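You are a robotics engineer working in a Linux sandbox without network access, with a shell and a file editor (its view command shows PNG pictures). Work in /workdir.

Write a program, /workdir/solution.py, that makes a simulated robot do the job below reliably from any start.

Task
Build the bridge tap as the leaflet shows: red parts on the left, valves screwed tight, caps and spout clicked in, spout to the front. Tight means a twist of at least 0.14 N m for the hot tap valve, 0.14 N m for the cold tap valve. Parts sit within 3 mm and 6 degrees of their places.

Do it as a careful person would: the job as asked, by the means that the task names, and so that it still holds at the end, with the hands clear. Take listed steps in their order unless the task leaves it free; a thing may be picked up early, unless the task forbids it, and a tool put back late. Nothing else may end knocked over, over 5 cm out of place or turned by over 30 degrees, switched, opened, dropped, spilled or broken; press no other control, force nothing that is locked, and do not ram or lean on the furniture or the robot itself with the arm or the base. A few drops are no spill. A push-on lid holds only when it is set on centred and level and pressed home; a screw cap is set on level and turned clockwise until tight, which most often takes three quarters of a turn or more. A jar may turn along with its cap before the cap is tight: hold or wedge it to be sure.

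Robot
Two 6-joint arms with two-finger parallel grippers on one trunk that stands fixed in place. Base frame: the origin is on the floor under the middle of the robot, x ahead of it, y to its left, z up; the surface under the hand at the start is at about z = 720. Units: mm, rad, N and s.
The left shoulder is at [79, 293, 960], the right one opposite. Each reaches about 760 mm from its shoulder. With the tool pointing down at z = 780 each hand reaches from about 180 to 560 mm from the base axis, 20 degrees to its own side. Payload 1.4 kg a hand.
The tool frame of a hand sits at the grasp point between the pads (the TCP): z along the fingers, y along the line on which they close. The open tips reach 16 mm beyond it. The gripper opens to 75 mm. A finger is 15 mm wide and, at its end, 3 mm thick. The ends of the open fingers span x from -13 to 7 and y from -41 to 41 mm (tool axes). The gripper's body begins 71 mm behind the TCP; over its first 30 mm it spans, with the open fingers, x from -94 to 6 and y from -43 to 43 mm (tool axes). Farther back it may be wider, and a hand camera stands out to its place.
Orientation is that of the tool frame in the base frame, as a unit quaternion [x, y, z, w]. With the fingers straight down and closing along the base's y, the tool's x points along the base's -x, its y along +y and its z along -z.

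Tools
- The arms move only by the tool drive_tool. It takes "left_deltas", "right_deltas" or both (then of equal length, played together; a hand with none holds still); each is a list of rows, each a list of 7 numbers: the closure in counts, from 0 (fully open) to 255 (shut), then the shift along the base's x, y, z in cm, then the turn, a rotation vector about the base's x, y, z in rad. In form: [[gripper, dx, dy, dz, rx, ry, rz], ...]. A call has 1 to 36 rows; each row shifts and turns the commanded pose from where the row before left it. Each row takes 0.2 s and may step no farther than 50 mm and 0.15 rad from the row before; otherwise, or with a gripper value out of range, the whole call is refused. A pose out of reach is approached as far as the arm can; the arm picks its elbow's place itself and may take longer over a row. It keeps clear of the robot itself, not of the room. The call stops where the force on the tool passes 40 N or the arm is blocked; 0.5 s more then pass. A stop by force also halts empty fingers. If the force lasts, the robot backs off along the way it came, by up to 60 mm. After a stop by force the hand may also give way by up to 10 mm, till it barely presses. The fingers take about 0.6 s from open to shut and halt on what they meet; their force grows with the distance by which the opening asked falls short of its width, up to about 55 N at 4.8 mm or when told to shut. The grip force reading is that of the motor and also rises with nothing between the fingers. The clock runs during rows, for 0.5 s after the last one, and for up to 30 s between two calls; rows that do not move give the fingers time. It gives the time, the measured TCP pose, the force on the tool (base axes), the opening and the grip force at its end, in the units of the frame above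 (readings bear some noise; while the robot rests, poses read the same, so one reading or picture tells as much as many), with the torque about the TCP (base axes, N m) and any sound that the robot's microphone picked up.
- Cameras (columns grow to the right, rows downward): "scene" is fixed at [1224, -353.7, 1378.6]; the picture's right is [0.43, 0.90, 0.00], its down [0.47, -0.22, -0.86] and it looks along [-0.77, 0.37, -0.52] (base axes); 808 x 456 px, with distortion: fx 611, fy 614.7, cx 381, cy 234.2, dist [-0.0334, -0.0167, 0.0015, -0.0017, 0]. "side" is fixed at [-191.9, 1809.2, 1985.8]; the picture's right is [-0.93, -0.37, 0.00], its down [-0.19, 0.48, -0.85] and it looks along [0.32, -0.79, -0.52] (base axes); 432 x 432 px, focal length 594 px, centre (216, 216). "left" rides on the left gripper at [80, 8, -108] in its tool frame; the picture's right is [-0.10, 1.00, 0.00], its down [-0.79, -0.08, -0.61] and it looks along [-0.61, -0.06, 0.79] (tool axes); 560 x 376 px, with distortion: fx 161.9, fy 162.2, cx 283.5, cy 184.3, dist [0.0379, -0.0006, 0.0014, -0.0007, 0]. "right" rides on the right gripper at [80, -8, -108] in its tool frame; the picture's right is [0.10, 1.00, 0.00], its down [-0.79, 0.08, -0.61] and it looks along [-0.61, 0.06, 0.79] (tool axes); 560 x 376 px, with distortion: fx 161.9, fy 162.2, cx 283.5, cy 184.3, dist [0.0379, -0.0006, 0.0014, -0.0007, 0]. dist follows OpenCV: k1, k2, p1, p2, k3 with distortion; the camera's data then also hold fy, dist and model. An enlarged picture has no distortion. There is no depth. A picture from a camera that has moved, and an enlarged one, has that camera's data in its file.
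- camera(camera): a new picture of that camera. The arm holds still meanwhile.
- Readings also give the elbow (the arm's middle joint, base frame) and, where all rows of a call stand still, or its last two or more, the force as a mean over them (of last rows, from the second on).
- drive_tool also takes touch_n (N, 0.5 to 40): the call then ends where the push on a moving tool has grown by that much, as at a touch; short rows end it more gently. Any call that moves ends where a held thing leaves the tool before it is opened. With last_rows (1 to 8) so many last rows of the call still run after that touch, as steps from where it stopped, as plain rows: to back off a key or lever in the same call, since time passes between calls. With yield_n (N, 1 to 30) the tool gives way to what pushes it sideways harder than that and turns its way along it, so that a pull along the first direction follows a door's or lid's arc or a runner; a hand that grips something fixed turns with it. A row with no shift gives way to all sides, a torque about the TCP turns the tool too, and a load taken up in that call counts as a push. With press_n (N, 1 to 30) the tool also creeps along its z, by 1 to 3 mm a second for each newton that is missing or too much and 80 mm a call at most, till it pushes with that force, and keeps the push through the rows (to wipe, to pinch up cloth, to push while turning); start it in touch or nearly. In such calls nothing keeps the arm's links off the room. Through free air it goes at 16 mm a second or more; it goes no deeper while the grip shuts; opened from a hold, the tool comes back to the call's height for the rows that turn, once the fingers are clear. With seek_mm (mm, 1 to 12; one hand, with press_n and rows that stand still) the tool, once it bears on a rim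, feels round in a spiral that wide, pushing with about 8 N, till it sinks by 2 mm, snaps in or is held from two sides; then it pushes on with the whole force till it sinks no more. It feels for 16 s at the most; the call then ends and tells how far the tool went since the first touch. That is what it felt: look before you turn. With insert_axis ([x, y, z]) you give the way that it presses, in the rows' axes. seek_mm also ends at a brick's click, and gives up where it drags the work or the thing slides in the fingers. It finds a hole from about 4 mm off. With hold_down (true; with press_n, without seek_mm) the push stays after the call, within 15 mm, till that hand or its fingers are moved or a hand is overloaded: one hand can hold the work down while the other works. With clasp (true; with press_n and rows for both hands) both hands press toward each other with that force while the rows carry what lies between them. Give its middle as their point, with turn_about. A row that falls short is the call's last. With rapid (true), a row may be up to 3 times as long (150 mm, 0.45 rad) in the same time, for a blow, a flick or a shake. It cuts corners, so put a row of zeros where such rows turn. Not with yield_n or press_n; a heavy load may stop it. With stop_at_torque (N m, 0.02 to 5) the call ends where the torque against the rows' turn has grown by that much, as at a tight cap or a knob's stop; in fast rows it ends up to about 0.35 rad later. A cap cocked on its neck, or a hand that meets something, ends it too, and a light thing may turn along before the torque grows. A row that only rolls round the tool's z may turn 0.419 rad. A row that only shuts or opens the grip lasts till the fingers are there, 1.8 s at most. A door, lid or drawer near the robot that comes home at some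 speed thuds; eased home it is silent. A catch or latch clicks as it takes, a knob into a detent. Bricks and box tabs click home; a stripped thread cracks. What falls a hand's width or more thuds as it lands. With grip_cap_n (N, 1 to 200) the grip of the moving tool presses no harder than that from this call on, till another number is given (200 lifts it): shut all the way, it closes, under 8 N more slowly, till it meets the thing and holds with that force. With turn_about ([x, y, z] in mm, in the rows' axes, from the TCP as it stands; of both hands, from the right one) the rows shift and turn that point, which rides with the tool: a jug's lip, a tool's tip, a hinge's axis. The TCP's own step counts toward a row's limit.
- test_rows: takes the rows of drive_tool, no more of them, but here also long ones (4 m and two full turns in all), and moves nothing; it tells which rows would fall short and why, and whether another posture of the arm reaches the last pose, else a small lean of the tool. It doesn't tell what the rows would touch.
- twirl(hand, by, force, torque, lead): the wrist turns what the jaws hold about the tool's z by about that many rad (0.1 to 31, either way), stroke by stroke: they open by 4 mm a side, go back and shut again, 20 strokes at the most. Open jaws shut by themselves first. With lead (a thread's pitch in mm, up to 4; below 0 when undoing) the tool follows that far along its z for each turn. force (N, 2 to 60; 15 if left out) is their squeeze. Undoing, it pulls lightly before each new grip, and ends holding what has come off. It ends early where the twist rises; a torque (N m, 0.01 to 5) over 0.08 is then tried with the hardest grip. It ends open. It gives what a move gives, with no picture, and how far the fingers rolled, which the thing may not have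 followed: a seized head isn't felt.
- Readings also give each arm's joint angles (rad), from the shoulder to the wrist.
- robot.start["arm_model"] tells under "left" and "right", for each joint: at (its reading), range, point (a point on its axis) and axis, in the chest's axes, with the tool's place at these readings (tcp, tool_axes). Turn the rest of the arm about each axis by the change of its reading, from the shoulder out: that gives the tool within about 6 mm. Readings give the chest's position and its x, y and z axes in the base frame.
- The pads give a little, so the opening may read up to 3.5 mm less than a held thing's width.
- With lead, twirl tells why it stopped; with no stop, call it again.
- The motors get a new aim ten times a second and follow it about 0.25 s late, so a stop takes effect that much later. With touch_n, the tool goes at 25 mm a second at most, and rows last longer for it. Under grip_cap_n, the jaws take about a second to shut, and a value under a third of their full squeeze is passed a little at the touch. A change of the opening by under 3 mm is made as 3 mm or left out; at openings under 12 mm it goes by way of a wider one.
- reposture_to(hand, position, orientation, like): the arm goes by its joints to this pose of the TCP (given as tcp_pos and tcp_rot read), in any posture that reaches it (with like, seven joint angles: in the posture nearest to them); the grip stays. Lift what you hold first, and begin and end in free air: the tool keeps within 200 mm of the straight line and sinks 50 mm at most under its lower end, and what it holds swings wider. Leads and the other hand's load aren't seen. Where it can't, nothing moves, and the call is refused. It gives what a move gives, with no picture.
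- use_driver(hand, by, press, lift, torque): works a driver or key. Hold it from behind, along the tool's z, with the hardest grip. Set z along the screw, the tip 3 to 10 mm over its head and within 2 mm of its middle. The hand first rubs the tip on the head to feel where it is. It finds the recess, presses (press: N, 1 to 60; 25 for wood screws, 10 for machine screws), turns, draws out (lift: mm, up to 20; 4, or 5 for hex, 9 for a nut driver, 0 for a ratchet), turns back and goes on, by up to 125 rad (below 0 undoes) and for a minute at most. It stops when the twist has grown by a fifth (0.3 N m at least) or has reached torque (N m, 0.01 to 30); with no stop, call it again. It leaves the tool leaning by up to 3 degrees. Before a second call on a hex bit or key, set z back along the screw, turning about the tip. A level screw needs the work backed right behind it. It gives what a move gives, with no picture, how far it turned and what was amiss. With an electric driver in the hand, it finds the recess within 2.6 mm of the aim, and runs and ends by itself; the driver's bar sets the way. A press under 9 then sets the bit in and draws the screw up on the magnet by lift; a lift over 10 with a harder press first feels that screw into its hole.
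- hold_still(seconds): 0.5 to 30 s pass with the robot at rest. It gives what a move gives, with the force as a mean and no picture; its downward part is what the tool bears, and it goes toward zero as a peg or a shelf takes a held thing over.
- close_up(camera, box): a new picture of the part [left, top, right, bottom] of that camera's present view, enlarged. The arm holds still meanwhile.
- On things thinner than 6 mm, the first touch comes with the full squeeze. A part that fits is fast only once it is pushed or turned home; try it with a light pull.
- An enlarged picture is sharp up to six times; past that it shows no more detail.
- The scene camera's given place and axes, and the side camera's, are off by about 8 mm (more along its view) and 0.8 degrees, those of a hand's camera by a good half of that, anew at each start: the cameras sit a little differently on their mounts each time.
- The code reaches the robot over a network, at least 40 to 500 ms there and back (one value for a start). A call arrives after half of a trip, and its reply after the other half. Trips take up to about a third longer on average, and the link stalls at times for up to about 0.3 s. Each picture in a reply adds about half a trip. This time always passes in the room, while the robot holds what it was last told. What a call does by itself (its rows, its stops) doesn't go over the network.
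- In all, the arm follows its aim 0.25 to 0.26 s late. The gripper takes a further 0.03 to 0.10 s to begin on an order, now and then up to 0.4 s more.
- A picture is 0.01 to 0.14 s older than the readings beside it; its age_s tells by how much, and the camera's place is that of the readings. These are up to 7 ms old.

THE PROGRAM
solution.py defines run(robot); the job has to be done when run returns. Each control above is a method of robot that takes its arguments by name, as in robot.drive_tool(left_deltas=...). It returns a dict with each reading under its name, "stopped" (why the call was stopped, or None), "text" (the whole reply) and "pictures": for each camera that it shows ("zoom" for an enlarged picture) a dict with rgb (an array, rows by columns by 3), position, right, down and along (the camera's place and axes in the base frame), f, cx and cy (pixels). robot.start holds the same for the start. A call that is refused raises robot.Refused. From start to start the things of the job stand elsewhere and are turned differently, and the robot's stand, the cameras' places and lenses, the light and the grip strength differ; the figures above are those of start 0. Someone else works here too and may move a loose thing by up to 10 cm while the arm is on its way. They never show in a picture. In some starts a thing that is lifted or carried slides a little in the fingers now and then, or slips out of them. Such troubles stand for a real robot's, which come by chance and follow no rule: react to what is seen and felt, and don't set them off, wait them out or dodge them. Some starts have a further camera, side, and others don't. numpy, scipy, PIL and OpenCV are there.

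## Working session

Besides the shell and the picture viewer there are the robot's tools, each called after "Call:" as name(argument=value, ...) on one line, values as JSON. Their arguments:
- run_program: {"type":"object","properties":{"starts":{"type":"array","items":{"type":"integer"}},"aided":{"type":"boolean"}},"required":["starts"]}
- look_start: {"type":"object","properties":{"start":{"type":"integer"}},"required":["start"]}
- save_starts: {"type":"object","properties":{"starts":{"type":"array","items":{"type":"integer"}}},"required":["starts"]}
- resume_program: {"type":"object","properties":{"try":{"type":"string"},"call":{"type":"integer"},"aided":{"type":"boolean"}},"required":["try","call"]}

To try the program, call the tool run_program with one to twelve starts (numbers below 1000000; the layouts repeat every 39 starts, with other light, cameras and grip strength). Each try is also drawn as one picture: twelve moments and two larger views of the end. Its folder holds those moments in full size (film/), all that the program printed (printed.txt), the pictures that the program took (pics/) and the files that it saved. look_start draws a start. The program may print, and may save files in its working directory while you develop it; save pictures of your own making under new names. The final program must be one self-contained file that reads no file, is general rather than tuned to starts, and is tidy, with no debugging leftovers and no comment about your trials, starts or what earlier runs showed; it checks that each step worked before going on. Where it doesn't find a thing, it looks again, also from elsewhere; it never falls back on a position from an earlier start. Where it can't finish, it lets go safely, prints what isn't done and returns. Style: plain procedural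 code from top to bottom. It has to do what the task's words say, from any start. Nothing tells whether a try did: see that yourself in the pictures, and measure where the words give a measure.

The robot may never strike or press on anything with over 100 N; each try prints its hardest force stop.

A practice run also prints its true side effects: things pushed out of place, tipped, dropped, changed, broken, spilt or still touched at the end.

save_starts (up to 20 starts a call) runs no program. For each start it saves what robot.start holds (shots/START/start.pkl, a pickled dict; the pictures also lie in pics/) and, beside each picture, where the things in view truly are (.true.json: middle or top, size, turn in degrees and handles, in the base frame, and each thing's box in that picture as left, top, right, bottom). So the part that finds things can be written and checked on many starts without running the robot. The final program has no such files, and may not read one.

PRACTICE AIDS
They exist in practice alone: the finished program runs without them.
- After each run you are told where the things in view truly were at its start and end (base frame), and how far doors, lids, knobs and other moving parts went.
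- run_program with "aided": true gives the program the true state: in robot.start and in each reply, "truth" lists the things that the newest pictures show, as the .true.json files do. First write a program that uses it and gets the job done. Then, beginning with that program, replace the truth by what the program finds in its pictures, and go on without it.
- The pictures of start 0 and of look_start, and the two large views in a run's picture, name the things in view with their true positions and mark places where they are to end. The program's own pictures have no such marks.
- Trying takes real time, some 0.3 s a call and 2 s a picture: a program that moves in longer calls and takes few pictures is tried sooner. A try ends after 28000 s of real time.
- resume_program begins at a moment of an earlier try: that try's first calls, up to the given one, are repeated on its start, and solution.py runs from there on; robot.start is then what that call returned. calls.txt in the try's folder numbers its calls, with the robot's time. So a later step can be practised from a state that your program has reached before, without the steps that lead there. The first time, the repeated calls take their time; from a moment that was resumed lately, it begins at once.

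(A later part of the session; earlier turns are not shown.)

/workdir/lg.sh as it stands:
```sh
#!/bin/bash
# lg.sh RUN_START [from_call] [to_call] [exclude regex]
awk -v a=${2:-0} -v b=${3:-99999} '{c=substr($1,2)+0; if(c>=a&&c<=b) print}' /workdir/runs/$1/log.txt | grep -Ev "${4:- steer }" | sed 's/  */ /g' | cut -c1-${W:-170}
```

```bash
cd /workdir/dev; cat p_find.py p_see.py
```

```text
from p_work import *

# ---------------------------------------------------------------- finding the loose parts

BLOCK = BOARD + 22  # the top of the block in which the valves stand
CELL = 2.0  # mm, of the plans drawn from pictures
LIKELY, SURE = 25, 55  # weights of evidence

# The ways in which a part can lie: its lean in degrees, and how many headings are worth trying.
LIES = dict(flange=[(0, 1), (180, 1)], shroud=[(0, 1), (180, 1), (100, 10)], handle=[(0, 6)], valve=[(0, 3), (90, 16)],
            cap=[(0, 1), (180, 1), (90, 8)], bush=[(0, 1), (180, 1), (83, 12)])
LARGE_LIES = dict(body=[(0 * X, BOARD - 7), (np.pi / 2 * Y, TABLE + 5)],
                  spout=[(side * np.pi / 2 * X, BOARD + 3) for side in (1, -1)])


def red_end(view, T, screens):
    """Above 0 where the body's left pillar has the red band: the farther from 0, the surer."""
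    ring = np.array([(np.cos(a), np.sin(a), 0) for a in np.arange(24) * np.pi / 12])
    total = 0
    for side in (1, -1):
        band, below = (apply(T, r * ring + [0, 90 * side, z]) for r, z in ((16.3, 58.5), (17.8, 44)))
        shown = in_view(view, band, 2) & ~hidden(moved(KINDS['body']['solids'], T) + screens, band, view['T'][:3, 3])
        green = sample(tints(view), project(view, np.array([below, band]))[0])[..., 3]
        total += side * (green[0] - green[1])[shown].sum()
    return total


def over_board(points):
    """How far inside the board's edge points are (below 0: outside), across and along it."""
    return BOARD_HALF - np.abs(apply(inv(WORLD['deck']), points)[..., :2] - BOARD_MIDDLE)


def at_height(view, point, height):
    """Where the line of sight to a point meets a height over the deck's top."""
    eye = view['T'][:3, 3]
    return eye + (point - eye) * (WORLD['deck'][2, 3] + height - eye[2]) / (point[..., 2:] - eye[2])


def rested(view, kind, R, point, floor):
    """The pose of a part that rests on a floor, turned by R, with its middle on the line of sight to a point."""
    height = floor - ((kind['skin'] - kind['middle']) @ R[2]).min()
    return pose(at_height(view, point, height) - R @ kind['middle'], R)


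def plan_grid(middle, half, cell):
    x, y = np.meshgrid(*(np.arange(m - h, m + h, cell) for m, h in zip(middle, half)), indexing='ij')
    return np.stack([x, y, np.full(x.shape, WORLD['deck'][2, 3] + BOARD + 3)], -1)


def find_spots(view, known, middle, half):
    """Points of a zone where the picture has edges in all directions that no known thing explains, strongest first."""
    points = plan_grid(middle, half, CELL)
    uv = project(view, points)[0]
    yellow, red, _, green = cv2.split(sample(tints(view), uv))
    tone = sample(np.log(cv2.GaussianBlur(view['rgb'], (0, 0), 1) + 25).mean(2), uv)
    free = in_view(view, points, 3) & ~hidden(known, points.reshape(-1, 3), view['T'][:3, 3]).reshape(tone.shape)
    free &= ~((green > -.07) & (yellow > .2) & (tone < cv2.blur(tone, (15, 15)) - .1))
    free = cv2.erode(free.astype(np.uint8), np.ones((5, 5)))
    plan = cv2.merge([tone, 1.5 * yellow, np.maximum(red, 0)])
    dx, dy = cv2.Sobel(plan, -1, 1, 0, scale=.125), cv2.Sobel(plan, -1, 0, 1, scale=.125)
    weight = free / ((dx * dx + dy * dy).sum(2) + .08 ** 2)
    xx, yy, xy = (cv2.GaussianBlur((a * b).sum(2) * weight, (0, 0), 7 / CELL) for a, b in ((dx, dx), (dy, dy), (dx, dy)))
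    busy = cv2.GaussianBlur((xx + yy) / 2 - np.hypot((xx - yy) / 2, xy), (0, 0), 6 / CELL)
    peaks = (busy >= cv2.dilate(busy, np.ones((15, 15)))) & (busy > .06)
    return list(points[peaks][np.argsort(-busy[peaks])])


def guesses(view, sort, spot):
    """The ways in which a part of this sort could rest at a spot: its turn, and the height of its floor."""
    D, edge = WORLD['deck'], over_board(spot).argmin()
    inside, out = over_board(spot)[edge], D[:3, edge] * np.sign((apply(inv(D), spot)[:2] - BOARD_MIDDLE)[edge])
    on_deck = (np.abs(apply(inv(D), at_height(view, spot, 8))[:2]) < [60, 145]).all()
    floors = [BOARD] * int(inside > -25) + [TABLE] * int(inside < 15) + [0] * int(on_deck)
    for degrees, count in LIES[sort]:
        period = 2 * np.pi / (KINDS[sort]['order'] or 1 if degrees == 0 else 1)
        for yaw in np.arange(count) * period / count:
            R = rot(Z * yaw) @ rot(X * np.radians(degrees))
            for floor in floors + [BLOCK - 20] * (sort == 'valve' and degrees == 0):
                yield R, floor
            for tilt in (.4, .63) if -45 < inside < 20 and degrees % 180 == 0 and sort != 'valve' else ():
                yield rot(np.cross(Z, out) * tilt) @ R, TABLE


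def block_under(T):
    return moved([box(-21, 21, -32, 32, -22, -.5, False)], pose(T[:3, 3], WORLD['deck'][:3, :3]))


def judge(view, sort, T, screens):
    """Fits a part that is about at pose T. Gives the weight of evidence, its kind, pose and colour (above 0: red)."""
    kind, large = KINDS[sort], sort not in LIES
    tilt = .1 if large or not is_level(T) else .01
    doubt = [6, 6, 6 if large else 2, tilt, tilt, .15]
    T, share, _ = fit(kind['solids'], T, [view], doubt, kind['middle'], screens, 14 if large else 7)
    spacing = np.linalg.norm(apply(T, kind['middle']) - view['T'][:3, 3]) / view['f'] * 6
    evidence = spacing * len(outline(kind['solids'], T, view, screens)[0]) * (share - .33)
    yellow, paint = colours(view, kind, T, screens)
    brass = (yellow[paint == 0] > .3).sum() / ((paint == 0).sum() + 1)
    evidence -= 150 * max(0, brass - .25 if sort in ('bush', 'cap') else .45 - brass)
    if sort == 'valve' or sort == 'cap' and T[2, 2] > .5:
        evidence += 30 if abs(paint.sum()) > .04 * len(paint) + 1 else -100
    if sort != 'valve' and not large and over_board(at_height(view, apply(T, kind['middle']), BOARD))[0] < -5 < (T - WORLD['deck'])[0, 3]:
        evidence -= 100
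    return evidence / 3 if large else evidence - 25 * (T[2, 2] < .5), sort, T, paint.sum()


def identify(view, spot, known):
    """The small part that best explains what the picture shows at a spot."""
    found = [(-99,)]
    for sort in LIES:
        kind, starts = KINDS[sort], []
        for R, floor in guesses(view, sort, spot):
            T = rested(view, kind, R, spot, floor)
            screens = known + block_under(T) * (floor == BLOCK - 20)
            for score, T in slide(kind['solids'], T, view, 20, kind['middle'], screens):
                starts.append((score, rested(view, kind, R, apply(T, kind['middle']), floor), floor))
        for _, T, floor in sorted(starts, key=lambda s: -s[0])[:4]:
            found.append(judge(view, sort, T, known + block_under(T) * (floor == BLOCK - 20)))
    return max(found, key=lambda f: f[0])


def guess_large(view, sort, known, middle, half):
    """The poses at which the body or the spout would best cover the brass in a zone of the picture."""
    kind = KINDS[sort]
    brass = cv2.GaussianBlur(np.clip((tints(view)[..., 0] - .27) / .3, 0, 1), (0, 0), 2)
    points = kind['skin'][::len(kind['skin']) // 70] - kind['middle']
    anchor = points[np.linalg.norm(points, axis=1).argmin()]
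    grid = plan_grid(middle, half, 7).reshape(-1, 3)
    grid = grid[(sample(brass, project(view, grid[None])[0])[0] > .25) & ~hidden(known, grid, view['T'][:3, 3])]
    found = []
    for lie, floor in LARGE_LIES[sort] if len(grid) else ():
        for yaw in np.arange(0, 2 * np.pi, .13):
            R = rot(Z * yaw) @ rot(lie)
            height = floor + (anchor - kind['skin'] + kind['middle']).dot(R[2]).max()
            middles = at_height(view, grid, height) - R @ anchor
            score = sample(brass, project(view, middles[:, None] + points @ R.T)[0]).mean(1)
            found.append((score.max(), pose(middles[score.argmax()] - R @ kind['middle'], R)))
    return [T for score, T in sorted(found, key=lambda f: -f[0])[:6] if score > .3]


def find_large(view, sort, known, middle, half):
    kind, found = KINDS[sort], [(-99,)]
    for T in guess_large(view, sort, known, middle, half):
        found += [judge(view, sort, S, known) for _, S in slide(kind['solids'], T, view, 9, kind['middle'], known)]
    return max(found, key=lambda f: f[0])


def middle_of(part):
    return apply(part['T'], part['kind']['middle'])


def loose_parts():
    return [p for p in WORLD['parts'] if not p['seated'] and all(p is not arm['part'] for arm in ARMS.values())]


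def note(evidence, sort, T, paint):
    """Enters a find in the list of parts, in place of a weaker one if need be."""
    kind = KINDS[sort]
    T = levelled(T, kind['middle']) if is_level(T) else T
    rivals = [p for p in loose_parts() if p['T'] is not None and (
        distance(moved(kind['solids'], T), apply(p['T'], p['kind']['skin'])) < -1).mean() > .1
        or p['T'] is not None and np.linalg.norm(middle_of(p) - apply(T, kind['middle'])) < 15]
    slots = [p for p in loose_parts() if p['sort'] == sort and (sort not in ('cap', 'valve') or p['side'] * paint >= 0)]
    if not slots or any(p['evidence'] > evidence for p in rivals):
        return
    for p in rivals:
        p['T'] = None
    part = min(slots, key=lambda p: -1 if p['T'] is None else p['evidence'])
    if part['T'] is None or part['evidence'] < evidence:
        part.update(T=T, evidence=evidence)
        height = middle_of(part)[2] - WORLD['deck'][2, 3]
        if sort == 'valve' and is_level(T) and abs(height - BLOCK - 14) < 5 or sort == 'spout' and height > BOARD + 15:
            WORLD['rests'] = WORLD['rests'] + (block_under(T) if sort == 'valve' else rests_under(T))


def rests_under(T):
    low, high = sorted(-np.sign(T[2, 1]) * np.array([10, 24]))
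    return moved([box(-16, 16, low, high, 50, 60, False), box(-145, 20, low, high, 138, 148, False)], T)


def is_sure(part):
    return part['T'] is not None and part['evidence'] > SURE


def known_things():
    return things(*[p for p in loose_parts() if not is_sure(p)])


def red_ends(arm, T):
    """Looks closely at both pillars of the body. Gives how surely the red one is on its left, and its bettered pose."""
    kind = KINDS['body']
    views = [look(arm, apply(T, [(0, y, 0), (0, y, 70)]), 20) for y in (-90, 90)]
    T = fit(kind['solids'], T, views, [3, 3, 3, .03, .03, .03], kind['middle'], views[0]['hand'], 10)[0]
    red = sum(red_end(view, T, view['hand']) for view in views)
    [show(view, [(kind['solids'], T)], 'ends %.1f' % red) for view in views]  # dev
    return red, T


def scan(arm, middle, half, on_deck):
    """Finds the parts in a zone that the hand's camera overlooks."""
    view = look(arm, plan_grid(middle, half, 20).reshape(-1, 3), 10)
    hands = view['hand'] + hand_solids(partner(arm))
    show(view, [(known_things(), np.eye(4))], 'scan %s' % np.round(middle))  # dev
    for part in loose_parts():
        if part['sort'] in LARGE_LIES and not is_sure(part):
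            find = find_large(view, part['sort'], hands + deck_block()[:1] + known_things(), middle, half)
            if find[0] > LIKELY:
                show(view, [(part['kind']['solids'], find[2])], 'find %s %.0f %s' % (find[1], find[0], find[2][:3, 3].round()))  # dev
                if part['sort'] == 'body':
                    red, T = red_ends(arm, find[2])
                    find = min(find[0], LIKELY + 15 * abs(red)), 'body', T @ spin(np.pi * (red < 0)), 0
                note(*find)
    close = None
    for spot in find_spots(view, hands + known_things() + ([] if on_deck else deck_block()), middle, half)[:14]:
        around = spot + 36 * np.r_[np.eye(3), -np.eye(3)[:2]]
        wanted = any(p['sort'] in LIES and not is_sure(p) for p in loose_parts())
        if wanted and not hidden(known_things(), spot[None], view['T'][:3, 3]):
            if close is None or not in_view(close, around).all():
                close = look(arm, around)
            find = identify(close, spot, hands + known_things())
            show(close, [(KINDS[find[1]]['solids'], find[2])] if len(find) > 1 else [], 'spot %s: %s' % (spot[:2].round(), len(find) > 1 and '%s %.0f T%.0f %s' % (find[1], find[0], np.degrees(lean(find[2])), find[2][:3, 3].round())))  # dev
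            if find[0] > LIKELY:
                note(*find)


def overlook(arm, points, over):
    """The tool pose, near the point over or short of it, from which most of the points show, and from nearest."""
    gripper = make_gripper(75)
    places = over + np.array(list(itertools.product(np.arange(-360, 41, 30), (-50, 0, 50), (0, 50))))
    poses = np.array([tool_pose(p, share * heading(p - arm['hub']), pitch) for share in (.3, .8)
                      for pitch in np.arange(7) * .17 for p in places if p[0] > 230])
    scores = comfort(joints(arm, poses))
    usable = np.flatnonzero(scores > -15)
    for k in usable[np.minimum(*room(poses[usable], np.full(len(usable), 75), surroundings())) > 12]:
        own = apply(inv(poses[k]), points)
        shown = (np.abs(pixels(arm, arm['lens'], own) / arm['size'] - .5) < .48).all(1)
        shown &= ~hidden(gripper, own, arm['lens'][:3, 3])
        scores[k] += 100 + 100 * shown.mean() - np.linalg.norm(own - arm['lens'][:3, 3], axis=1).mean() / 12
    log('overlook', arm['hand'], over, poses[scores.argmax()][:3, 3], np.arccos(-poses[scores.argmax()][2, 2]), scores.max())  # dev
    return poses[scores.argmax()] if scores.max() > 0 else None


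def survey(wanted, near, thorough=False):
    """Looks over the bench zone by zone, from y = near on, till the wanted parts are surely found."""
    x, y, z = WORLD['deck'][:3, 3]
    zones = [(ahead, side, (150, 160), 0) for side in (-370, -120, 120, 370) for ahead in (-240, 0)]
    if thorough:
        zones = [(ahead, side, (120, 160), aside) for side in (-400, -130, 130, 400) for aside in (-110, 110)
                 for ahead in (-340, -150, 30)]
    zones.sort(key=lambda zone: (zone[1] * (near - y) <= 0, abs(y + zone[1] - near)))
    for ahead, side, half, aside in zones:
        if not all(is_sure(part) for part in wanted):
            hand, middle = 'left' if side > 0 else 'right', [x + ahead, y + side]
            goal = overlook(ARMS[hand], plan_grid(middle, half, 40).reshape(-1, 3) + 20, [x + ahead, y + side + aside, z + 200])
            if goal is not None:
                arm = take_turn(hand)
                arm['grip'] = 0
                travel(arm, goal)
                scan(arm, middle, half, thorough)
    log('SURVEY', *['%s%s' % (p['name'], '?' if p['T'] is None else '%d:%d,%d,%d,T%d' % (p['evidence'], *middle_of(p), np.degrees(lean(p['T'])))) for p in loose_parts()])  # dev
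    return all(is_sure(part) for part in wanted)
from p_arm import *
from p_parts import *

# ---------------------------------------------------------------- where the hands truly are

POSTURE = np.array([0, .3, 0, -1, 0, 0])
ARM_DOUBT = np.r_[np.full(6, .03), np.full(6, .006), 6, 6, 6, .012, .012, .012, 2, 2, 2]


def set_up_cameras(robot):
    for hand, arm in ARMS.items():
        picture = robot.start['pictures'][hand]
        arm['optics'] = {key: picture[key] for key in ('f', 'fy', 'cx', 'cy', 'dist')}
        arm['size'] = np.array(picture['rgb'].shape[1::-1], float)
        arm['mount'] = inv(forward(arm, arm['q'])[0]) @ make_view(picture)['T']
        arm.update(lens=arm['mount'], errors=np.zeros(21), sightings={}, part=None)


def lens_on_wrist(arm, errors):
    return arm['mount'] @ pose(errors[12:15], rot(errors[15:18]))


def camera_pose(arm, q, errors):
    """errors: the joints' offsets and scales, the camera's shift and turn on its mount, the shift of the arm's foot."""
    T = forward(arm, q + errors[:6] + errors[6:12] * (q - POSTURE))[0]
    return shifted(T, errors[18:]) @ lens_on_wrist(arm, errors)


def tool(arm, q=None):
    return camera_pose(arm, arm['q'] if q is None else q, arm['errors']) @ inv(arm['lens'])


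def joints(arm, T):
    """The joint readings at which the tool truly has the pose (or poses) T."""
    e = arm['errors']
    q = inverse(arm, pose(-e[18:]) @ T @ (arm['lens'] @ inv(lens_on_wrist(arm, e))))
    return (q - e[:6] + e[6:12] * POSTURE) / (1 + e[6:12])


def calibrate():
    """Finds the errors of both arms, and the level deck's place, that best explain all sightings of the deck."""
    def deck(x):
        return pose(x[42:45], rot(Z * x[45]))

    def misses(x):
        found = []
        for arm, errors in zip(ARMS.values(), x[:42].reshape(2, 21)):
            found.append(errors / ARM_DOUBT)
            for q, seen in arm['sightings'].items():
                D = inv(deck(x)) @ camera_pose(arm, np.array(q), errors) @ seen
                found.append(np.r_[D[:3, 3] / .7, rotvec(D[:3, :3]) / .003])
        return np.concatenate(found)

    x = np.r_[ARMS['left']['errors'], ARMS['right']['errors'], WORLD['deck'][:3, 3], heading(WORLD['deck'][:3, 0])]
    scale = np.r_[ARM_DOUBT, ARM_DOUBT, 5, 5, 5, .01]
    for loss in ('linear', 'cauchy'):
        x = least_squares(misses, x, x_scale=scale, loss=loss, f_scale=2.5, max_nfev=6).x
    ARMS['left']['errors'], ARMS['right']['errors'], WORLD['deck'] = x[:21], x[21:42], deck(x)
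    log('calibrated', [len(a['sightings']) for a in ARMS.values()], 'rms', np.sqrt(np.mean(misses(x) ** 2)), 'deck', x[42:])  # dev


# ---------------------------------------------------------------- pictures

def pixels(arm, camera, points):
    c = apply(inv(camera), points)
    o = arm['optics']
    x = c[..., :2] / np.maximum(c[..., 2:], 20)
    r2 = np.minimum((x * x).sum(-1, keepdims=True), 6)
    return x * (1 + o['dist'][0] * r2 + o['dist'][1] * r2 * r2) * [o['f'], o['fy']] + [o['cx'], o['cy']]


def look(arm, points, margin=8):
    """An enlarged picture from the hand's camera that takes in these points, and margin (mm) round them."""
    camera = camera_pose(arm, arm['q'], arm['errors'])
    uv = np.clip(pixels(arm, camera, points), 0, arm['size'])
    extra = margin * arm['optics']['f'] / np.linalg.norm(np.mean(points, 0) - camera[:3, 3])
    size = arm['size'] * np.clip(((np.ptp(uv, axis=0) + 2 * extra) / arm['size']).max(), .17, 1)
    corner = np.clip((uv.min(0) + uv.max(0) - size) / 2, 0, arm['size'] - size)
    reply = WORLD['robot'].close_up(camera=arm['hand'], box=[int(v) for v in np.r_[corner, corner + size]])
    view = make_view(reply['pictures']['zoom'])
    view.update(T=camera, q=arm['q'], tool=tool(arm), hand=moved(make_gripper(arm['gap']), tool(arm), False))
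    return view


def seek(solids, T, views, doubt, pivot, screens=(), radius=8, twists=()):
    """Fits a thing that is near pose T, also from other places across the first view and under the given twists."""
    starts = [T]
    for twist in [np.zeros(3), *twists]:
        found = slide(solids, turned(T, twist, apply(T, pivot)), views[0], radius, pivot, screens, 3, 1 if len(twists) else 2)
        starts += [S for _, S in found]
    fits = [fit(solids, S, views, doubt, pivot, screens, 10) for S in starts]
    best = max(range(len(fits)), key=lambda k: fits[k][1] + .02 * (k == 0))
    return fits[best][:2]


def sight_fingers(arm):
    """Finds how the camera truly sits behind the open fingers."""
    fingers = make_fingers(arm['gap'])
    view = look(arm, apply(tool(arm), [(6, -46, 16), (6, 46, 16), (-15, -46, -15), (-15, 46, -15)]), 6)
    view['T'] = arm['mount']
    nearer = [shifted(np.eye(4), arm['mount'][:3, 2] * d) for d in (-8, 0, 8)]
    T, share = max((seek(fingers, S, [view], [8, 8, 8, .006, .002, .006], PAD, radius=18) for S in nearer), key=lambda f: f[1])
    show(view, [(fingers, T)], 'fingers %.2f %s' % (share, T[:3, 3].round(1)))  # dev
    if share > arm.get('lens_share', .4):
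        arm['lens'], arm['lens_share'] = inv(T) @ arm['mount'], share
    return share > .62


def fit_deck(view, starts, radius):
    """The deck's best pose in a picture, sought round each of the starts, and how well it fits there (0 to 1)."""
    found = [(score, S) for T in starts for score, S in slide(DECK, T, view, radius, np.zeros(3), view['hand'], 3)
             if len(outline(DECK, S, view, view['hand'])[0]) > 100]
    fits = [(starts[0], 0)]
    for _, T in sorted(found, key=lambda f: -f[0])[:14]:
        for reach in (14, 8):
            T, share, _ = fit(DECK, T, [view], [30, 30, 30, .06, .06, .06], None, view['hand'], reach)
        details = fit(DECK[1:], T, [view], [.01] * 3 + [1e-5] * 3, None, view['hand'] + moved(DECK[:1], T), 2)[1]
        fits.append((T, (share + details) / 2))
    return max(fits, key=lambda f: f[1])


def sight_deck(arm, view, radius):
    """Enters a picture of the bare deck as a sighting for the calibration, or betters it if it is one already.
    radius: how far (mm) the deck may be from where it is thought to be."""
    D = view['T'] @ inv(camera_pose(arm, view['q'], arm['errors'])) @ WORLD['deck']
    starts = [shifted(turned(D, turn * radius / 900, D[:3, 3]), view['T'][:3, 2] * farther * radius / 3)
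              for turn in np.array(list(itertools.product((0, -1, 1), repeat=3))) for farther in (0, -1, 1)]
    T, share = fit_deck(view, starts, radius)
    show(view, [(DECK, T)], 'deck %.2f %s' % (share, (T - D)[:3, 3].round(1)))  # dev
    if share > view.get('share', .42):
        view['share'] = share
        arm['sightings'][tuple(view['q'])] = inv(view['T']) @ T
```

```bash
cd /workdir/dev; cat p_plan.py p_parts.py
```

```text
from p_see import *

# ---------------------------------------------------------------- room for the hand

SAFE_LOW = LOWEST + [.1, .1, .58, .1, .12, .12]
SAFE_HIGH = HIGHEST - [.1, .1, .1, .08, .12, .12]
FRAME = [box(-60, 183, -470, 470, 775, 922, False), box(-60, 162, -450, 450, 792, 903, False)]  # with and without leeway
FRAME += [box(0, 135, y - 70, y + 70, 885, 1030, False) for y in (-300, 300)]
CLEATS = box(-64, 64, -150, 150, BOARD - 10, BOARD + 8, False)
BENCH = [box(-900, 900, -1200, 1200, TABLE - 60, TABLE, False), box(-185, 145, -400, 400, TABLE - 20, BOARD, False),
         hull([(x + (z + 48) * .2, y, z) for x in (175, 400) for y in (-700, 700) for z in (-48, 260)], False)]
RISE = 50  # how far the hand stands off before and after a grip
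WIDE, NARROW = 17, 9  # by how much the fingers open beyond a part's width


def placed(part):
    return moved(part['kind']['solids'], part['T'])


def things(*but):
    """What stands on the bench and the deck, but for the given parts and those that are held."""
    solids = moved(DECK[1:], WORLD['deck']) + WORLD['rests']
    for part in WORLD['parts']:
        if part['T'] is not None and not any(part is other for other in but + tuple(a['part'] for a in ARMS.values())):
            solids = solids + placed(part)
    return solids


def deck_block():
    return moved([DECK[0], CLEATS], WORLD['deck'])


def surroundings(*but):
    """All that a hand must keep off."""
    return FRAME + moved(BENCH, WORLD['deck']) + deck_block() + things(*but)


def partner(arm):
    return ARMS['left' if arm['hand'] == 'right' else 'right']


def hand_solids(arm):
    return moved(make_gripper(arm['gap']), tool(arm), False)


def feelers(gap):
    return FEELERS[:, :3] + np.outer(FEELERS[:, 3] * gap, Y)


def room(poses, gaps, solids):
    """For tool poses: how much more room than needed the finger tips have, and the rest of the hand."""
    spare = np.empty((len(poses), len(FEELERS)))
    for k in range(0, len(poses), 150):
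        T = poses[k:k + 150]
        points = apply(T, FEELERS[:, :3]) + (FEELERS[:, 3] * gaps[k:k + 150, None])[..., None] * T[:, None, :3, 1]
        spare[k:k + 150] = distance(solids, points, 52) - FEELERS[:, 4]
    tips = FEELERS[:, 2] > -5
    return spare[:, tips].min(1), spare[:, ~tips].min(1)


def wrist_room(arm, poses, solids):
    """For tool poses: how much more room than needed the motor has that juts from the wrist."""
    roll = np.nan_to_num(joints(arm, poses)[:, 5:])
    jut = poses[:, :3, 0] * np.cos(roll) + poses[:, :3, 1] * np.sin(roll)
    return distance(solids, apply(poses, LINKS[5]) - 55 * jut, 70) - 44


def comfort(q):
    """How well the arm likes these joints: minus infinity near a limit or out of reach."""
    margin = np.minimum(q - SAFE_LOW, SAFE_HIGH - q)
    score = -8 * np.maximum(0, .25 - margin).sum(-1) - 3 * q[..., 4] ** 2 - .5 * q[..., 5] ** 2
    score -= 25 * np.maximum(0, -.72 - q[..., 2])
    return np.where((margin > 0).all(-1), score, -np.inf)


def opening(width, leeway=WIDE):
    return np.minimum(width + leeway, 75)


def way_off(T):
    """The way in which an open hand at pose (or poses) T leaves a part: upward, but in the plane of the fingers."""
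    way = Z - T[..., :3, 1] * T[..., 2:3, 1]
    return way / (np.linalg.norm(way, axis=-1, keepdims=True) + 1e-9)


def backed(T, by):
    T = T.copy()
    T[..., :3, 3] += by * way_off(T)
    return T


def rate_holds(part, T, rise, solids, allowed=True, give=0):
    """Rates each way of holding a part at pose T (0 at best), for a hand that also goes straight up from there by
    rise and may lack give (mm) of the room it wants. Gives the scores and the tool's poses, each by hand and hold.
    Without solids, only the reach counts."""
    kind = part['kind']
    poses = (T @ kind['turns'])[None] @ kind['holds'][:, None]
    lever = np.cross(apply(T, kind['centre']) - poses[..., :3, 3] - poses[..., :3, :3] @ PAD, Z)
    strain = kind['weight'] * (np.abs((lever * poses[..., :3, 1]).sum(-1)) / 40 + .5 * np.hypot(*poses[..., :2, 2].T).T)
    for failed in part['failures']:
        strain += 25 * np.maximum(0, (poses * failed)[..., :3, :3].sum((-1, -2)) - 2.7)
    allowed = np.broadcast_to(allowed, (2, len(poses)))
    own = moved(kind['solids'], T)
    checks = [(0, NARROW, solids, np.inf), (0, WIDE + 3, own, np.inf), (.3 * rise, NARROW, solids, np.inf),
              (.3 * rise, WIDE + 3, own, np.inf), (rise, WIDE, solids + own, np.inf), (0, WIDE + 3, solids, 7)]
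    scores = np.full((2,) + poses.shape[:2], -np.inf)
    for arm, score, some in zip(ARMS.values(), scores, allowed):
        stations = poses[some], shifted(poses[some], rise * Z), backed(poses[some], rise)
        score[some] = np.min([comfort(joints(arm, S)) for S in stations], axis=0) - strain[some]
        spare = np.full(score.shape, 10.)
        for height, leeway, others, cost in checks if solids else ():
            k = np.nonzero(score > -30)
            if len(k[0]):
                tips, rest = room(backed(poses[k], height), opening(kind['widths'][k[0]], leeway), others)
                rest = np.minimum(rest, wrist_room(arm, backed(poses[k], height), others))
                spare[k] = np.minimum(spare[k], rest)
                lack = np.maximum(0, -np.minimum(tips, rest))
                score[k] -= np.where(lack > give, cost, 2 * lack)
        k = np.nonzero(score > -30)
        if solids and len(k[0]):
            eyes, aim = apply(backed(poses[k], .8 * rise), arm['lens'][:3, 3]), apply(poses[k], PAD)
            lines = eyes[:, None] + np.linspace(.1, .75, 8)[:, None] * (aim - eyes)[:, None]
            score[k] -= .5 * (10 - np.maximum(0, distance(solids, lines, 10).min(1)))
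        score[:] = np.where(score > -30, score + 6 * np.sqrt(np.maximum(spare, 0) / 10) - 6, -np.inf)
    return scores.max(2), poses[np.arange(len(poses)), scores.argmax(2)]


# ---------------------------------------------------------------- moves

JOINT_STEP = np.array([.075, .075, .09, .13, .14, .16])


def glide(arm, goal, pace=14, learn=True):
    """Takes the tool along a straight line, by pace (mm) a row on average."""
    start = tool(arm)
    length = np.linalg.norm((goal - start)[:3, 3]) + 200 * np.linalg.norm(rotvec(goal[:3, :3] @ start[:3, :3].T))
    path = joints(arm, np.array([between(start, goal, t) for t in eased(int(length / pace) + 2)]))
    return follow(arm, path, learn)


def steer(arm, goal, within=(1.2, 1.5, .025, .025), point=PAD, along=Z, tries=8):
    """Corrects the tool till a point of it is within bounds (sideways, height, tilt, turn), by as few joints as will
    do, the wrist first. Sideways is measured across the direction along."""
    weigh = np.diag(1 / np.array(within)[[0, 0, 1, 2, 2, 3]])
    weigh[:2, 2] = -along[:2] / along[2] / within[0]
    for attempt in range(tries + 1):
        T = tool(arm)
        miss = weigh @ np.r_[apply(goal, point) - apply(T, point), rotvec(goal[:3, :3] @ T[:3, :3].T)]
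        if np.abs(np.r_[np.hypot(*miss[:2]), miss[2:]]).max() < 1 or attempt == tries:
            log('steer', attempt, miss)  # dev
            return attempt < tries
        J = weigh @ rates(arm, point)
        for used in ([3, 4, 5], [0, 3, 4, 5], [1, 3, 4, 5], [0, 1, 3, 4, 5], [0, 1, 2, 3, 4, 5]):
            step = np.zeros(6)
            step[used] = np.linalg.solve(J[:, used].T @ J[:, used] + 100 * np.eye(len(used)), J[:, used].T @ miss)
            if np.abs(miss - J @ step).max() < .6:
                break
        step *= min(1, .06 / np.abs(step).max())
        follow(arm, [arm['q'] + step * t for t in eased(1 + int(np.abs(step).max() / .02))])


def rates(arm, point):
    """How a point of the tool, and its turn, change with each joint."""
    T = tool(arm)
    steps = [tool(arm, arm['q'] + step) for step in np.eye(6) * 1e-4]
    return np.array([np.r_[apply(S, point) - apply(T, point), rotvec(S[:3, :3] @ T[:3, :3].T)] for S in steps]).T * 1e4


def raised(arm, T, height):
    """Joints for a pose lifted to a height, clear of the frame and drawn toward the arm as far as its reach asks."""
    points = apply(T, feelers(arm['gap']))
    T = shifted(T, X * (205 - points[points[:, 2] < 920, 0].min(initial=205)))
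    inward = unit((arm['hub'] - T[:3, 3]) * [1, 1, 0])
    lift = max(0, height - T[2, 3])
    for share, pull in [(1, d) for d in range(0, 121, 15)] + [(.6, 0), (.6, 30), (.3, 0), (.3, 15)]:
        q = joints(arm, shifted(T, share * lift * Z + pull * inward))
        if ((q > LOWEST + [.05, .05, .45, .05, .05, .05]) & (q < HIGHEST - .05)).all():
            return q
    return joints(arm, T)


def route(stations, haste):
    """Rows of joints that run through these stations without a halt, slowly at both ends."""
    stations = np.array(stations)
    marks = np.r_[0, np.cumsum((np.abs(np.diff(stations, axis=0)) / JOINT_STEP).max(1) / haste + 1e-6)]
    at = eased(int(marks[-1] * 1.15) + 3) * marks[-1]
    return np.array([np.interp(at, marks, column) for column in stations.T]).T


def find_way(arm, goal, heights):
    """Rows of joints to a pose, by the first of these heights over the deck that keeps the hand and what it holds
    well clear of everything. If none does, the hand first backs away, or comes in from farther back."""
    start, end = tool(arm), joints(arm, goal)
    solids = surroundings() + hand_solids(partner(arm))
    points, needs = feelers(arm['gap']), FEELERS[:, 4]
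    if arm['part']:
        carried = apply(arm['held'], arm['part']['kind']['skin'])
        points, needs = np.r_[points, carried], np.r_[needs, np.ones(len(carried))]
    best = None
    for come, leave, height in itertools.product((0, 60), (0, 50, 100), WORLD['deck'][2, 3] + np.array(heights)):
        A, B = start @ pose(-leave * Z), goal @ pose(-come * Z)
        stations = np.array([arm['q'], joints(arm, A), raised(arm, A, height), raised(arm, B, height), joints(arm, B), end])
        if come + leave and not ((stations > LOWEST) & (stations < HIGHEST)).all():
            continue
        path = route(stations, .7 if arm['part'] else 1)
        poses = np.array([tool(arm, q) for pair in zip((np.r_[[arm['q']], path[:-1]] + path) / 2, path) for q in pair])
        spare = np.minimum((distance(solids, apply(poses, points), 65) - needs).min(1), wrist_room(arm, poses, solids))
        away = [np.linalg.norm((poses - T)[:, :2, 3], axis=1) for T in (start, goal)]
        wanted = np.minimum(22, np.minimum(min(spare[0], 22) - 2 + away[0] * .4, min(spare[-1], 22) - 2 + away[1] * .4))
        if best is None or (spare - wanted).min() > best[0] + 1:
            best = (spare - wanted).min(), path
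        if best[0] >= -(come + leave > 0):
            break
    log('travel', arm['hand'], goal[:3, 3], 'rows', len(best[1]), 'spare', best[0])  # dev
    return best[1]


def travel(arm, goal):
    """Takes the hand to a pose; by a higher way if it is stopped on the first. Tells whether it got there."""
    for heights in ([0, 60, 100, 140, 180, 230, 290, 360], [230, 290, 360]) if np.isfinite(joints(arm, goal)).all() else ():
        if follow(arm, find_way(arm, goal, heights)) or np.abs(arm['q'] - joints(arm, goal)).max() < .04:
            return True
    return False


def park(arm):
    side = np.sign(arm['hub'][1])
    goal = tool_pose([270, side * 470, WORLD['deck'][2, 3] + 220], side * .65, .25)
    if np.linalg.norm((tool(arm) - goal)[:3, 3]) > 40:
        travel(arm, goal)


def take_turn(hand):
    """Gives the arm that is to work next, with the other out of its way."""
    park(partner(ARMS[hand]))
    return ARMS[hand]


def counts(gap):
    return int(np.clip(255 * (1 - gap / 75), 0, 255))


def set_gap(arm, gap):
    """Opens the fingers to a gap; 0 shuts them with all their force."""
    arm['grip'] = counts(gap)
    send(arm, [at_rest(arm, arm['q'])] * 2)
from p_solid import *

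# ---------------------------------------------------------------- the kit, each part upright on its own origin

TABLE, BOARD = -48, -30  # heights under the deck's top
BOARD_MIDDLE, BOARD_HALF = np.array([-20, 0]), np.array([165, 400])
PAD = np.array([0, 0, 9.])  # the point between the finger pads that grips


def make_deck():
    solids = [box(-54.3, 54.3, -139.3, 139.3, -29.3, -.4)]
    for y in (-90, 90):
        solids.append(lathe([(9.9, 0, 1), (9.9, 30.5, 0), (7, 34, 1), (5.4, 34, 1), (5.4, 10, 0), (0, 10, 0)], (0, y, 0)))
        solids.append(lathe([(6.4, -1, 0), (6.4, .1, 1), (0, .1, 0)], (-42, y, 0)))
    return solids


def make_body():
    pillar = [(10.9, 20, 0), (10.9, 0, 1), (16.7, 0, 1), (16.7, 4, 1), (15, 7.3, 0), (15, 25.4, 0), (17.5, 32, 0),
              (17.5, 48.4, 0), (16, 55, 0), (16, 56, 1), (16, 63, 1), (18, 65.7, 1), (18, 70, 1), (10.2, 70, 1),
              (10.2, 50, 0), (0, 50, 0)]
    boss = [(0, 26, 0), (12.5, 26, 0), (15.75, 32.2, 0), (15.75, 73.7, 0), (17.4, 75, 1), (17.4, 78, 1), (12.6, 78, 1),
            (12.6, 50, 0), (0, 50, 0)]
    return [lathe([(9.65, -75, 0), (9.65, 75, 0)], (0, 0, 40.2), Y), lathe(boss), lathe(pillar, 90 * Y), lathe(pillar, -90 * Y)]


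def make_valve():
    nut = [(13.34 * np.cos(a), 13.34 * np.sin(a), z) for a in np.arange(6) * np.pi / 3 for z in (0, 12)]
    return [hull(nut), lathe([(0, -20, 0), (8.5, -20, 1), (9.7, -18.5, 0), (9.7, 0, 0)]),
            lathe([(10.4, 12, 0), (10.4, 12.5, 1), (7.7, 12.5, 1), (7.7, 19.9, 1), (4.1, 19.9, 1), (4.1, 46.1, 0),
                   (3, 48, 1), (0, 48, 0)])]


def make_handle():
    spoke = [(3.9, 11.3, 0), (3.2, 19.9, 0)] + [(5.5 * np.cos(a), 25.5 + 5.5 * np.sin(a), 0) for a in (-.5, 0, .5, 1, 1.57)]
    hub = lathe([(4.6, 0, 1), (11.3, 0, 1), (11.3, 13.75, 1), (10, 16, 1), (4.6, 16, 1), (4.6, 0, 1)])
    return [hub] + [lathe(spoke, 8.15 * Z, way) for way in (X, Y, -X, -Y)]


def make_spout():
    seals = [(9.8, z, 1) for z in (6.45, 7.2, 13.45, 14.2)]
    stem = [(0, 0, 0), (9.3, 0, 1), (9.8, 2.9, 0), *seals, (9.8, 23.5, 1), (14, 23.5, 1), (14, 29.7, 0), (11, 37.7, 1),
            (9.7, 37.7, 1), (9.7, 143.5, 0)]
    outlet = [(0, 110.9, 0), (11.25, 110.9, 1), (11.25, 126.1, 1), (9.7, 128.4, 0), (9.7, 143.5, 0)]
    bend = [np.array([60 * np.cos(a) - 60, 0, 143.5 + 60 * np.sin(a)]) for a in np.linspace(0, np.pi, 13)]
    return [lathe(stem), lathe(outlet, -120 * X)] + [lathe([(9.7, 0, 0), (9.7, np.linalg.norm(b - a), 0)], a, b - a)
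                                                     for a, b in zip(bend, bend[1:])]


def make_kind(solids, weight, order, entry, clear, catch, grips):
    """weight: in N. order: into how many like positions the part turns (0: round). entry, clear: at what height over
    its seat it first bears, and is free to move aside. catch: how far off it still enters. grips: the width, the
    pads' height (or the frame of what they take), the range of the tool's lean in degrees and, if only some will do,
    the sides from which it may come."""
    count = order if order in (1, 4) else 24
    turns = [spin(a) for a in np.arange(count) * 2 * np.pi / count]
    sides = np.arange(24) * np.pi / 12 if order == 1 else [np.pi / 4]
    holds = [((at if np.ndim(at) else pose(at * Z)) @ tool_pose(0 * Z, side, np.radians(degrees)) @ pose(-PAD), width)
             for width, at, first, last, *only in grips for degrees in np.arange(first, last + 1, 7.5)
             for side in only or sides]
    points = skin(solids, 9)
    return dict(solids=solids, weight=weight, order=order, entry=entry, clear=clear, catch=catch, skin=points,
                paint=skin(solids, 4), tip=points[:, 2].min() * Z, middle=(points.min(0) + points.max(0)) / 2,
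                centre=points.mean(0), turns=np.array(turns), holds=np.array([h[0] for h in holds]),
                widths=np.array([h[1] for h in holds]))


FLANGE = [(10.9, 0, 1), (27, 0, 1), (27, 7.85, 1), (22, 10.1, 0), (16, 12, 0), (10.9, 12, 1), (10.9, 0, 1)]
SHROUD = [(14.2, 0, 1), (18.5, 0, 1), (18.5, 12.4, 0), (16.9, 17, 0), (12.2, 24, 1), (8.4, 24, 1), (8.4, 14, 1),
          (14.2, 14, 1), (14.2, 0, 1)]
CAP = [(0, 0, 0), (11, 0, 1), (11, 9.1, 0), (9.1, 10.3, 0), (8.8, 10.3, 1), (5.4, 11.6, 0), (0, 12.2, 0)]
BUSH = [(10.2, 0, 1), (11, 0, 1), (12.6, 1.5, 0), (12.6, 26, 1), (16, 26, 1), (16, 35, 1), (10.2, 35, 1), (10.2, 0, 1)]
NECK = pose([-60, 0, 203.5], rot(Y * np.pi / 2))
BOSS_ENDS = [(56.5, pose([-4 * way, 0, 51], rot(Y * way * np.pi / 2)), -37.5, 37.5, np.pi / 2, -np.pi / 2) for way in (1, -1)]

KINDS = dict(
    flange=make_kind([lathe(FLANGE)], .5, 0, 34, 34, 3.5, [(54, 11.3, -45, 67.5), (54, 1, 112.5, 225)]),
    body=make_kind(make_body(), 5.7, 1, 22, 22, 3, [(35, 63, -112.5, 112.5)] + BOSS_ENDS),
    valve=make_kind(make_valve(), .7, 6, 20, 20, 1.7, [(8.2, 33, -120, 120), (19.4, -10, 75, 285)]),
    shroud=make_kind([lathe(SHROUD)], .3, 0, 12, 48, 1.4,
                     [(37, 11.8, -45, 67.5), (37, 6, 75, 105), (37, 3, 112.5, 225), (37, 6, 232.5, 307.5)]),
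    handle=make_kind(make_handle(), .4, 4, 24, 24, 1.6, [(22.6, 16, -45, 67.5)]),
    cap=make_kind([lathe(CAP)], .1, 0, 7.2, 8, 1.4,
                  [(22, 11.3, -45, 67.5), (22, 5, 75, 105), (22, 1, 112.5, 225), (22, 5, 232.5, 307.5)]),
    bush=make_kind([lathe(BUSH)], .3, 0, 26, 26, 1.6, [(32, 37, -45, 67.5), (25.2, 10, 75, 307.5)]),
    spout=make_kind(make_spout(), 2.5, 1, 23.5, 23.5, 1.3,
                    [(19.4, 76, 52.5, 112.5), (19.4, 92, 45, 75), (19.4, 120, 52.5, 127.5), (19.4, NECK, 30, 150),
                     (19.4, NECK, 210, 330)]))
DECK = make_deck()


def make_fingers(gap):
    solids = []
    for side in (1, -1):
        tip = [(6.1, 0, 16), (6.1, 2.8, 16), (6.5, 0, 15.6), (6.5, 2.8, 15.6), (-5.7, 0, 16), (-5.7, 2.8, 16)]
        knee = [(6.5, .7, -11.1), (6.5, 7.6, -11.1), (-29, .7, -11.1), (-29, 4.6, -11.1)]
        root = [(6.5, 2.3, -40), (6.5, 19.7, -40), (-53.7, 2.8, -40), (-53.7, 13.7, -40)]
        for corners in (tip + knee, knee + root):
            s = hull((np.array(corners) + Y * gap / 2) * [1, side, 1], lined=False)
            outer = (s['start'][:, 2] != s['end'][:, 2]) | (s['start'][:, 2] > 10)
            solids.append(dict(s, start=s['start'][outer], end=s['end'][outer], faces=s['faces'][outer]))
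    return solids


def make_gripper(gap):
    solids = make_fingers(gap) + [box(-94, 6, -43, 43, -90, -71, False),
                                  lathe([(0, -195, 0), (30, -195, 0), (30, -90, 0), (0, -90, 0)], -44 * X, seen=False)]
    for side in (1, -1):
        corners = [(x, side * (gap / 2 + y), z) for y in (2, 25) for x, z in ((6.5, -40), (-54, -40), (6.5, -71), (-94, -71))]
        solids.append(hull(corners, False))
    return solids


def make_feelers():
    """Points over the hand: place in the tool's frame, share of the opening that shifts it, room that it needs."""
    rows = []
    for side in (1, -1):
        for z, thick, room in ((15.6, 2.8, 1), (8, 4.2, 1.5), (0, 5.6, 2.5), (-11, 7.6, 3), (-25, 13.5, 4), (-40, 20, 5),
                               (-55, 25, 6), (-71, 25, 6)):
            far = -5.7 - .857 * (16 - z) if z > -50 else -94 + 1.2 * (z + 71)
            for x in np.linspace(6.2, far, 2 + int((6 - far) / 30)):
                rows += [(x, side * y, z, side / 2, room) for y in (0, thick)]
    rows += [(x, y, z, 0, 6) for x in (6, -44, -94) for y in (-43, -14, 14, 43) for z in (-71, -90)]
    rows += [(-44, 0, z, 0, 38) for z in (-120, -160, -195)] + [(x, 0, -120, 0, 12) for x in (5, 30, 55)]
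    rows += [(88 - .61 * a + .79 * b, y, -118 + .79 * a + .61 * b, 0, 4)
             for a in (-12, 12) for b in (-12, 12) for y in (-20, -7, 7, 20)]
    return np.array(rows, float)


FEELERS = make_feelers()
```

```bash
cd /workdir; W=170 ./lg.sh 036_start19 425 520 "^.*(steer|paint)" | head -150
```

```text
[425 970] TRUTH valve shroud [378. -28. 732. 0.] y6
[428 974] #172 hot shroud 0.75 [0.19 0.6 0.62]
[428 974] MARK hot shroud cpu 133
[428 974] PLAN hot shroud -0.25 left None 0 [0, 11] -0.10 -0.14 0 0
[428 974] travel right [ 270. -470. 982.71] rows 24 spare 4.00
[429 981] travel left [376.38 -14.83 785.2 ] rows 25 spare 4.00
[431 987] #173 hot shroud 0.75 [ 0.11 -2.41 0.19]
[433 990] #174 hot shroud 0.74 [-1.17 0.26 1.02]
[439 1000] gripped hot shroud 35.40 37
[440 1003] travel left [602.16 163.86 929.65] rows 23 spare 2.00
[441 1006] REPLY ['stopped in row 8 (left hand): the held thing left the tool; the commanded pose is now the measured one'] [[0.4, 0.1, -2.5], [-0.06, -0.07, -0.02], [0.4
[442 1007] travel left [602.16 163.86 929.65] rows 28 spare 2.00
[443 1014] LOST hot shroud 0.00
[443 1014] MARK lined hot shroud cpu 134
[443 1014] MARK hot shroud cpu 134
[443 1014] overlook left [np.float64(370.1086103418928), np.float64(192.63604315014248), np.float64(962.7076075498939)] [310.11 192.64 962.71] 0.17 168.04
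[443 1014] travel left [310.11 192.64 962.71] rows 14 spare 0.87
[444 1018] TRUTH valve shroud [403. -18. 738. 104.] y-71
[445 1018] #175 scan [370. 193.]
[445 1018] overlook left [np.float64(610.1086103418928), np.float64(192.63604315014248), np.float64(962.7076075498939)] [490.11 242.64 962.71] 0.51 167.78
[445 1018] travel left [490.11 242.64 962.71] rows 7 spare 4.00
[447 1022] #176 scan [610. 193.]
[448 1022] #177 spot [678. 279.]: cap -33 T90 [654. 267. 743.]
[448 1022] #178 spot [694. 335.]: cap -19 T101 [690. 327. 742.]
[448 1022] overlook left [np.float64(370.1086103418928), np.float64(442.6360431501425), np.float64(962.7076075498939)] [280.11 442.64 962.71] 0.34 168.48
[448 1022] travel left [280.11 442.64 962.71] rows 14 spare 0.57
[450 1028] #179 scan [370. 443.]
[451 1028] #180 spot [410. 467.]: shroud 8 T96 [440. 471. 733.]
[452 1028] #181 spot [518. 603.]: cap -8 T92 [551. 605. 725.]
[452 1028] overlook left [np.float64(610.1086103418928), np.float64(442.6360431501425), np.float64(962.7076075498939)] [520.11 442.64 962.71] 0.34 168.63
[452 1028] travel left [520.11 442.64 962.71] rows 17 spare 4.00
[454 1037] #182 scan [610. 443.]
[455 1037] #183 spot [696. 391.]: cap -4 T85 [694. 402. 742.]
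[455 1037] #184 spot [698. 335.]: cap -30 T95 [690. 318. 743.]
[455 1037] overlook right [np.float64(370.1086103418928), np.float64(-47.36395684985753), np.float64(962.7076075498939)] [310.11 -97.36 962.71] 0.17 165.50
[455 1037] travel left [270. 470. 982.71] rows 15 spare 4.00
[456 1044] travel right [310.11 -97.36 962.71] rows 23 spare 4.00
[458 1050] #185 scan [370. -47.]
[459 1050] #186 spot [396. -17.]: shroud 46 T104 [414. -2. 736.]
[460 1050] #187 spot [ 290. -183.]: cap -57 T180 [ 296. -195. 726.]
[461 1050] #188 spot [ 290. -107.]: cap -59 T92 [ 301. -110. 725.]
[462 1050] #189 spot [ 348. -147.]: cap -60 T90 [ 341. -136. 725.]
[462 1050] overlook right [np.float64(610.1086103418928), np.float64(-47.36395684985753), np.float64(962.7076075498939)] [460.11 -47.36 962.71] 0.51 166.05
[462 1050] travel right [460.11 -47.36 962.71] rows 8 spare 4.00
[464 1060] #190 scan [610. -47.]
[464 1060] overlook right [np.float64(370.1086103418928), np.float64(-297.3639568498575), np.float64(962.7076075498939)] [ 310.11 -347.36 962.71] 0.17 167.52
[464 1060] travel right [ 310.11 -347.36 962.71] rows 15 spare 4.00
[466 1065] #191 scan [ 370. -297.]
[467 1065] #192 spot [ 432. -327.]: bush 27 T90 [ 440. -295. 747.]
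[468 1065] #193 spot [ 288. -193.]: cap -58 T91 [ 306. -159. 725.]
[469 1065] #194 spot [ 440. -285.]: cap -38 T144 [ 449. -277. 728.]
[470 1065] #195 spot [ 518. -155.]: handle 65 T0 [ 542. -152. 733.]
[470 1065] overlook right [np.float64(610.1086103418928), np.float64(-297.3639568498575), np.float64(962.7076075498939)] [ 520.11 -347.36 962.71] 0.34 168.33
[470 1065] travel right [ 520.11 -347.36 962.71] rows 14 spare 4.00
[472 1077] #196 scan [ 610. -297.]
[473 1077] #197 spot [ 726. -383.]: cap -27 T96 [ 735. -391. 725.]
[474 1077] #198 spot [ 460. -297.]: cap -43 T91 [ 464. -279. 743.]
[475 1077] #199 spot [ 758. -407.]: shroud -54 T0 [ 781. -422. 715.]
[475 1077] SURVEY hot shroud45:404,-8,732,T103 cold shroud118:628,-128,741,T0 hot handle118:542,-151,741,T0 cold handle112:496,-269,742,T0 hot cap94:475,-123,738,T0 cold 
[475 1077] overlook left [np.float64(270.1086103418928), np.float64(92.63604315014248), np.float64(962.7076075498939)] [240.11 142.64 962.71] 0.00 168.25
[475 1077] travel right [ 270. -470. 982.71] rows 13 spare 4.00
[476 1085] travel left [240.11 142.64 962.71] rows 23 spare 4.00
[478 1091] #200 scan [270. 203.]
[479 1091] #201 spot [372. 193.]: bush 54 T1 [394. 200. 716.]
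[480 1091] #202 spot [258. 105.]: cap -55 T92 [267. 94. 725.]
[480 1091] overlook left [np.float64(460.1086103418928), np.float64(92.63604315014248), np.float64(962.7076075498939)] [400.11 142.64 962.71] 0.17 170.21
[480 1091] travel left [400.11 142.64 962.71] rows 9 spare 4.00
[482 1098] #203 scan [460. 203.]
[483 1098] #204 spot [550. 187.]: bush -20 T82 [549. 185. 744.]
[483 1098] #205 spot [556. 213.]: cap -21 T105 [553. 222. 744.]
[484 1098] #206 spot [552. 85.]: cap -65 T101 [563. 97. 744.]
[484 1098] #207 spot [554. 53.]: cap -72 T180 [548. 75. 744.]
[484 1098] overlook left [np.float64(640.1086103418928), np.float64(92.63604315014248), np.float64(962.7076075498939)] [520.11 142.64 962.71] 0.51 168.85
[484 1098] travel left [520.11 142.64 962.71] rows 5 spare 4.00
[486 1105] #208 scan [640. 203.]
[487 1105] #209 spot [588. 77.]: cap -43 T94 [584. 69. 743.]
[487 1105] #210 spot [588. 43.]: cap -43 T94 [584. 69. 743.]
[488 1105] #211 spot [556. 213.]: cap -32 T102 [553. 223. 744.]
[488 1105] #212 spot [550. 187.]: cap -37 T93 [538. 197. 743.]
[489 1105] #213 spot [552. 87.]: cap -51 T91 [538. 101. 743.]
[490 1105] #214 spot [698. 339.]: cap -34 T84 [701. 340. 742.]
[491 1105] #215 spot [554. 55.]: cap -46 T96 [542. 78. 743.]
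[492 1105] #216 spot [630. 223.]: bush -14 T79 [652. 223. 745.]
[492 1105] #217 spot [678. 283.]: cap -22 T92 [676. 285. 743.]
[493 1105] #218 spot [682. 221.]: cap -44 T85 [665. 206. 743.]
[493 1105] overlook left [np.float64(270.1086103418928), np.float64(312.6360431501425), np.float64(962.7076075498939)] [240.11 262.64 962.71] 0.17 170.70
[493 1105] travel left [240.11 262.64 962.71] rows 20 spare 2.00
[495 1130] #219 scan [270. 203.]
[496 1130] #220 spot [374. 209.]: bush 56 T1 [397. 201. 715.]
[497 1130] #221 spot [258. 111.]: cap -57 T90 [253. 111. 725.]
[498 1130] #222 spot [228. 185.]: cap -58 T88 [237. 187. 725.]
[498 1130] overlook left [np.float64(460.1086103418928), np.float64(312.6360431501425), np.float64(962.7076075498939)] [430.11 262.64 962.71] 0.17 170.74
[498 1130] travel left [430.11 262.64 962.71] rows 17 spare 1.97
[500 1140] #223 scan [460. 203.]
[501 1140] #224 spot [558. 211.]: bush 19 T100 [547. 190. 751.]
[502 1140] #225 spot [550. 87.]: cap -55 T103 [563. 99. 744.]
[502 1140] #226 spot [554. 55.]: cap -56 T86 [541. 79. 742.]
[502 1140] overlook left [np.float64(640.1086103418928), np.float64(312.6360431501425), np.float64(962.7076075498939)] [550.11 262.64 962.71] 0.51 169.95
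[502 1140] travel left [550.11 262.64 962.71] rows 5 spare 4.00
[504 1146] #227 scan [640. 203.]
[505 1146] #228 spot [584. 67.]: cap -44 T89 [576. 55. 743.]
[506 1146] #229 spot [590. 219.]: cap 4 T102 [606. 213. 741.]
[507 1146] #230 spot [558. 211.]: cap 4 T79 [561. 224. 743.]
[508 1146] #231 spot [634. 221.]: bush 13 T76 [638. 253. 745.]
[509 1146] #232 spot [676. 219.]: bush -3 T77 [641. 253. 746.]
[510 1146] #233 spot [552. 89.]: cap -44 T92 [549. 76. 744.]
[511 1146] #234 spot [698. 335.]: bush 6 T98 [664. 351. 749.]
[511 1146] #235 spot [678. 279.]: cap -2 T92 [663. 278. 742.]
[512 1146] #236 spot [554. 53.]: cap -43 T91 [548. 77. 744.]
[512 1146] overlook left [np.float64(270.1086103418928), np.float64(362.6360431501425), np.float64(962.7076075498939)] [240.11 412.64 962.71] 0.17 170.12
[512 1146] travel left [240.11 412.64 962.71] rows 18 spare 2.00
[514 1166] #237 scan [270. 473.]
[515 1166] #238 spot [150. 453.]: bush 41 T86 [128. 436. 728.]
[515 1166] overlook left [np.float64(460.1086103418928), np.float64(362.6360431501425), np.float64(962.7076075498939)] [430.11 412.64 962.71] 0.17 170.32
[515 1166] travel left [430.11 412.64 962.71] rows 16 spare 1.97
[517 1173] #239 scan [460. 473.]
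[518 1173] #240 spot [416. 467.]: bush -13 T75 [418. 457. 724.]
[518 1173] overlook left [np.float64(640.1086103418928), np.float64(362.6360431501425), np.float64(962.7076075498939)] [550.11 412.64 962.71] 0.51 169.51
[518 1173] travel left [550.11 412.64 962.71] rows 5 spare 4.00
[520 1179] #241 scan [640. 473.]
```

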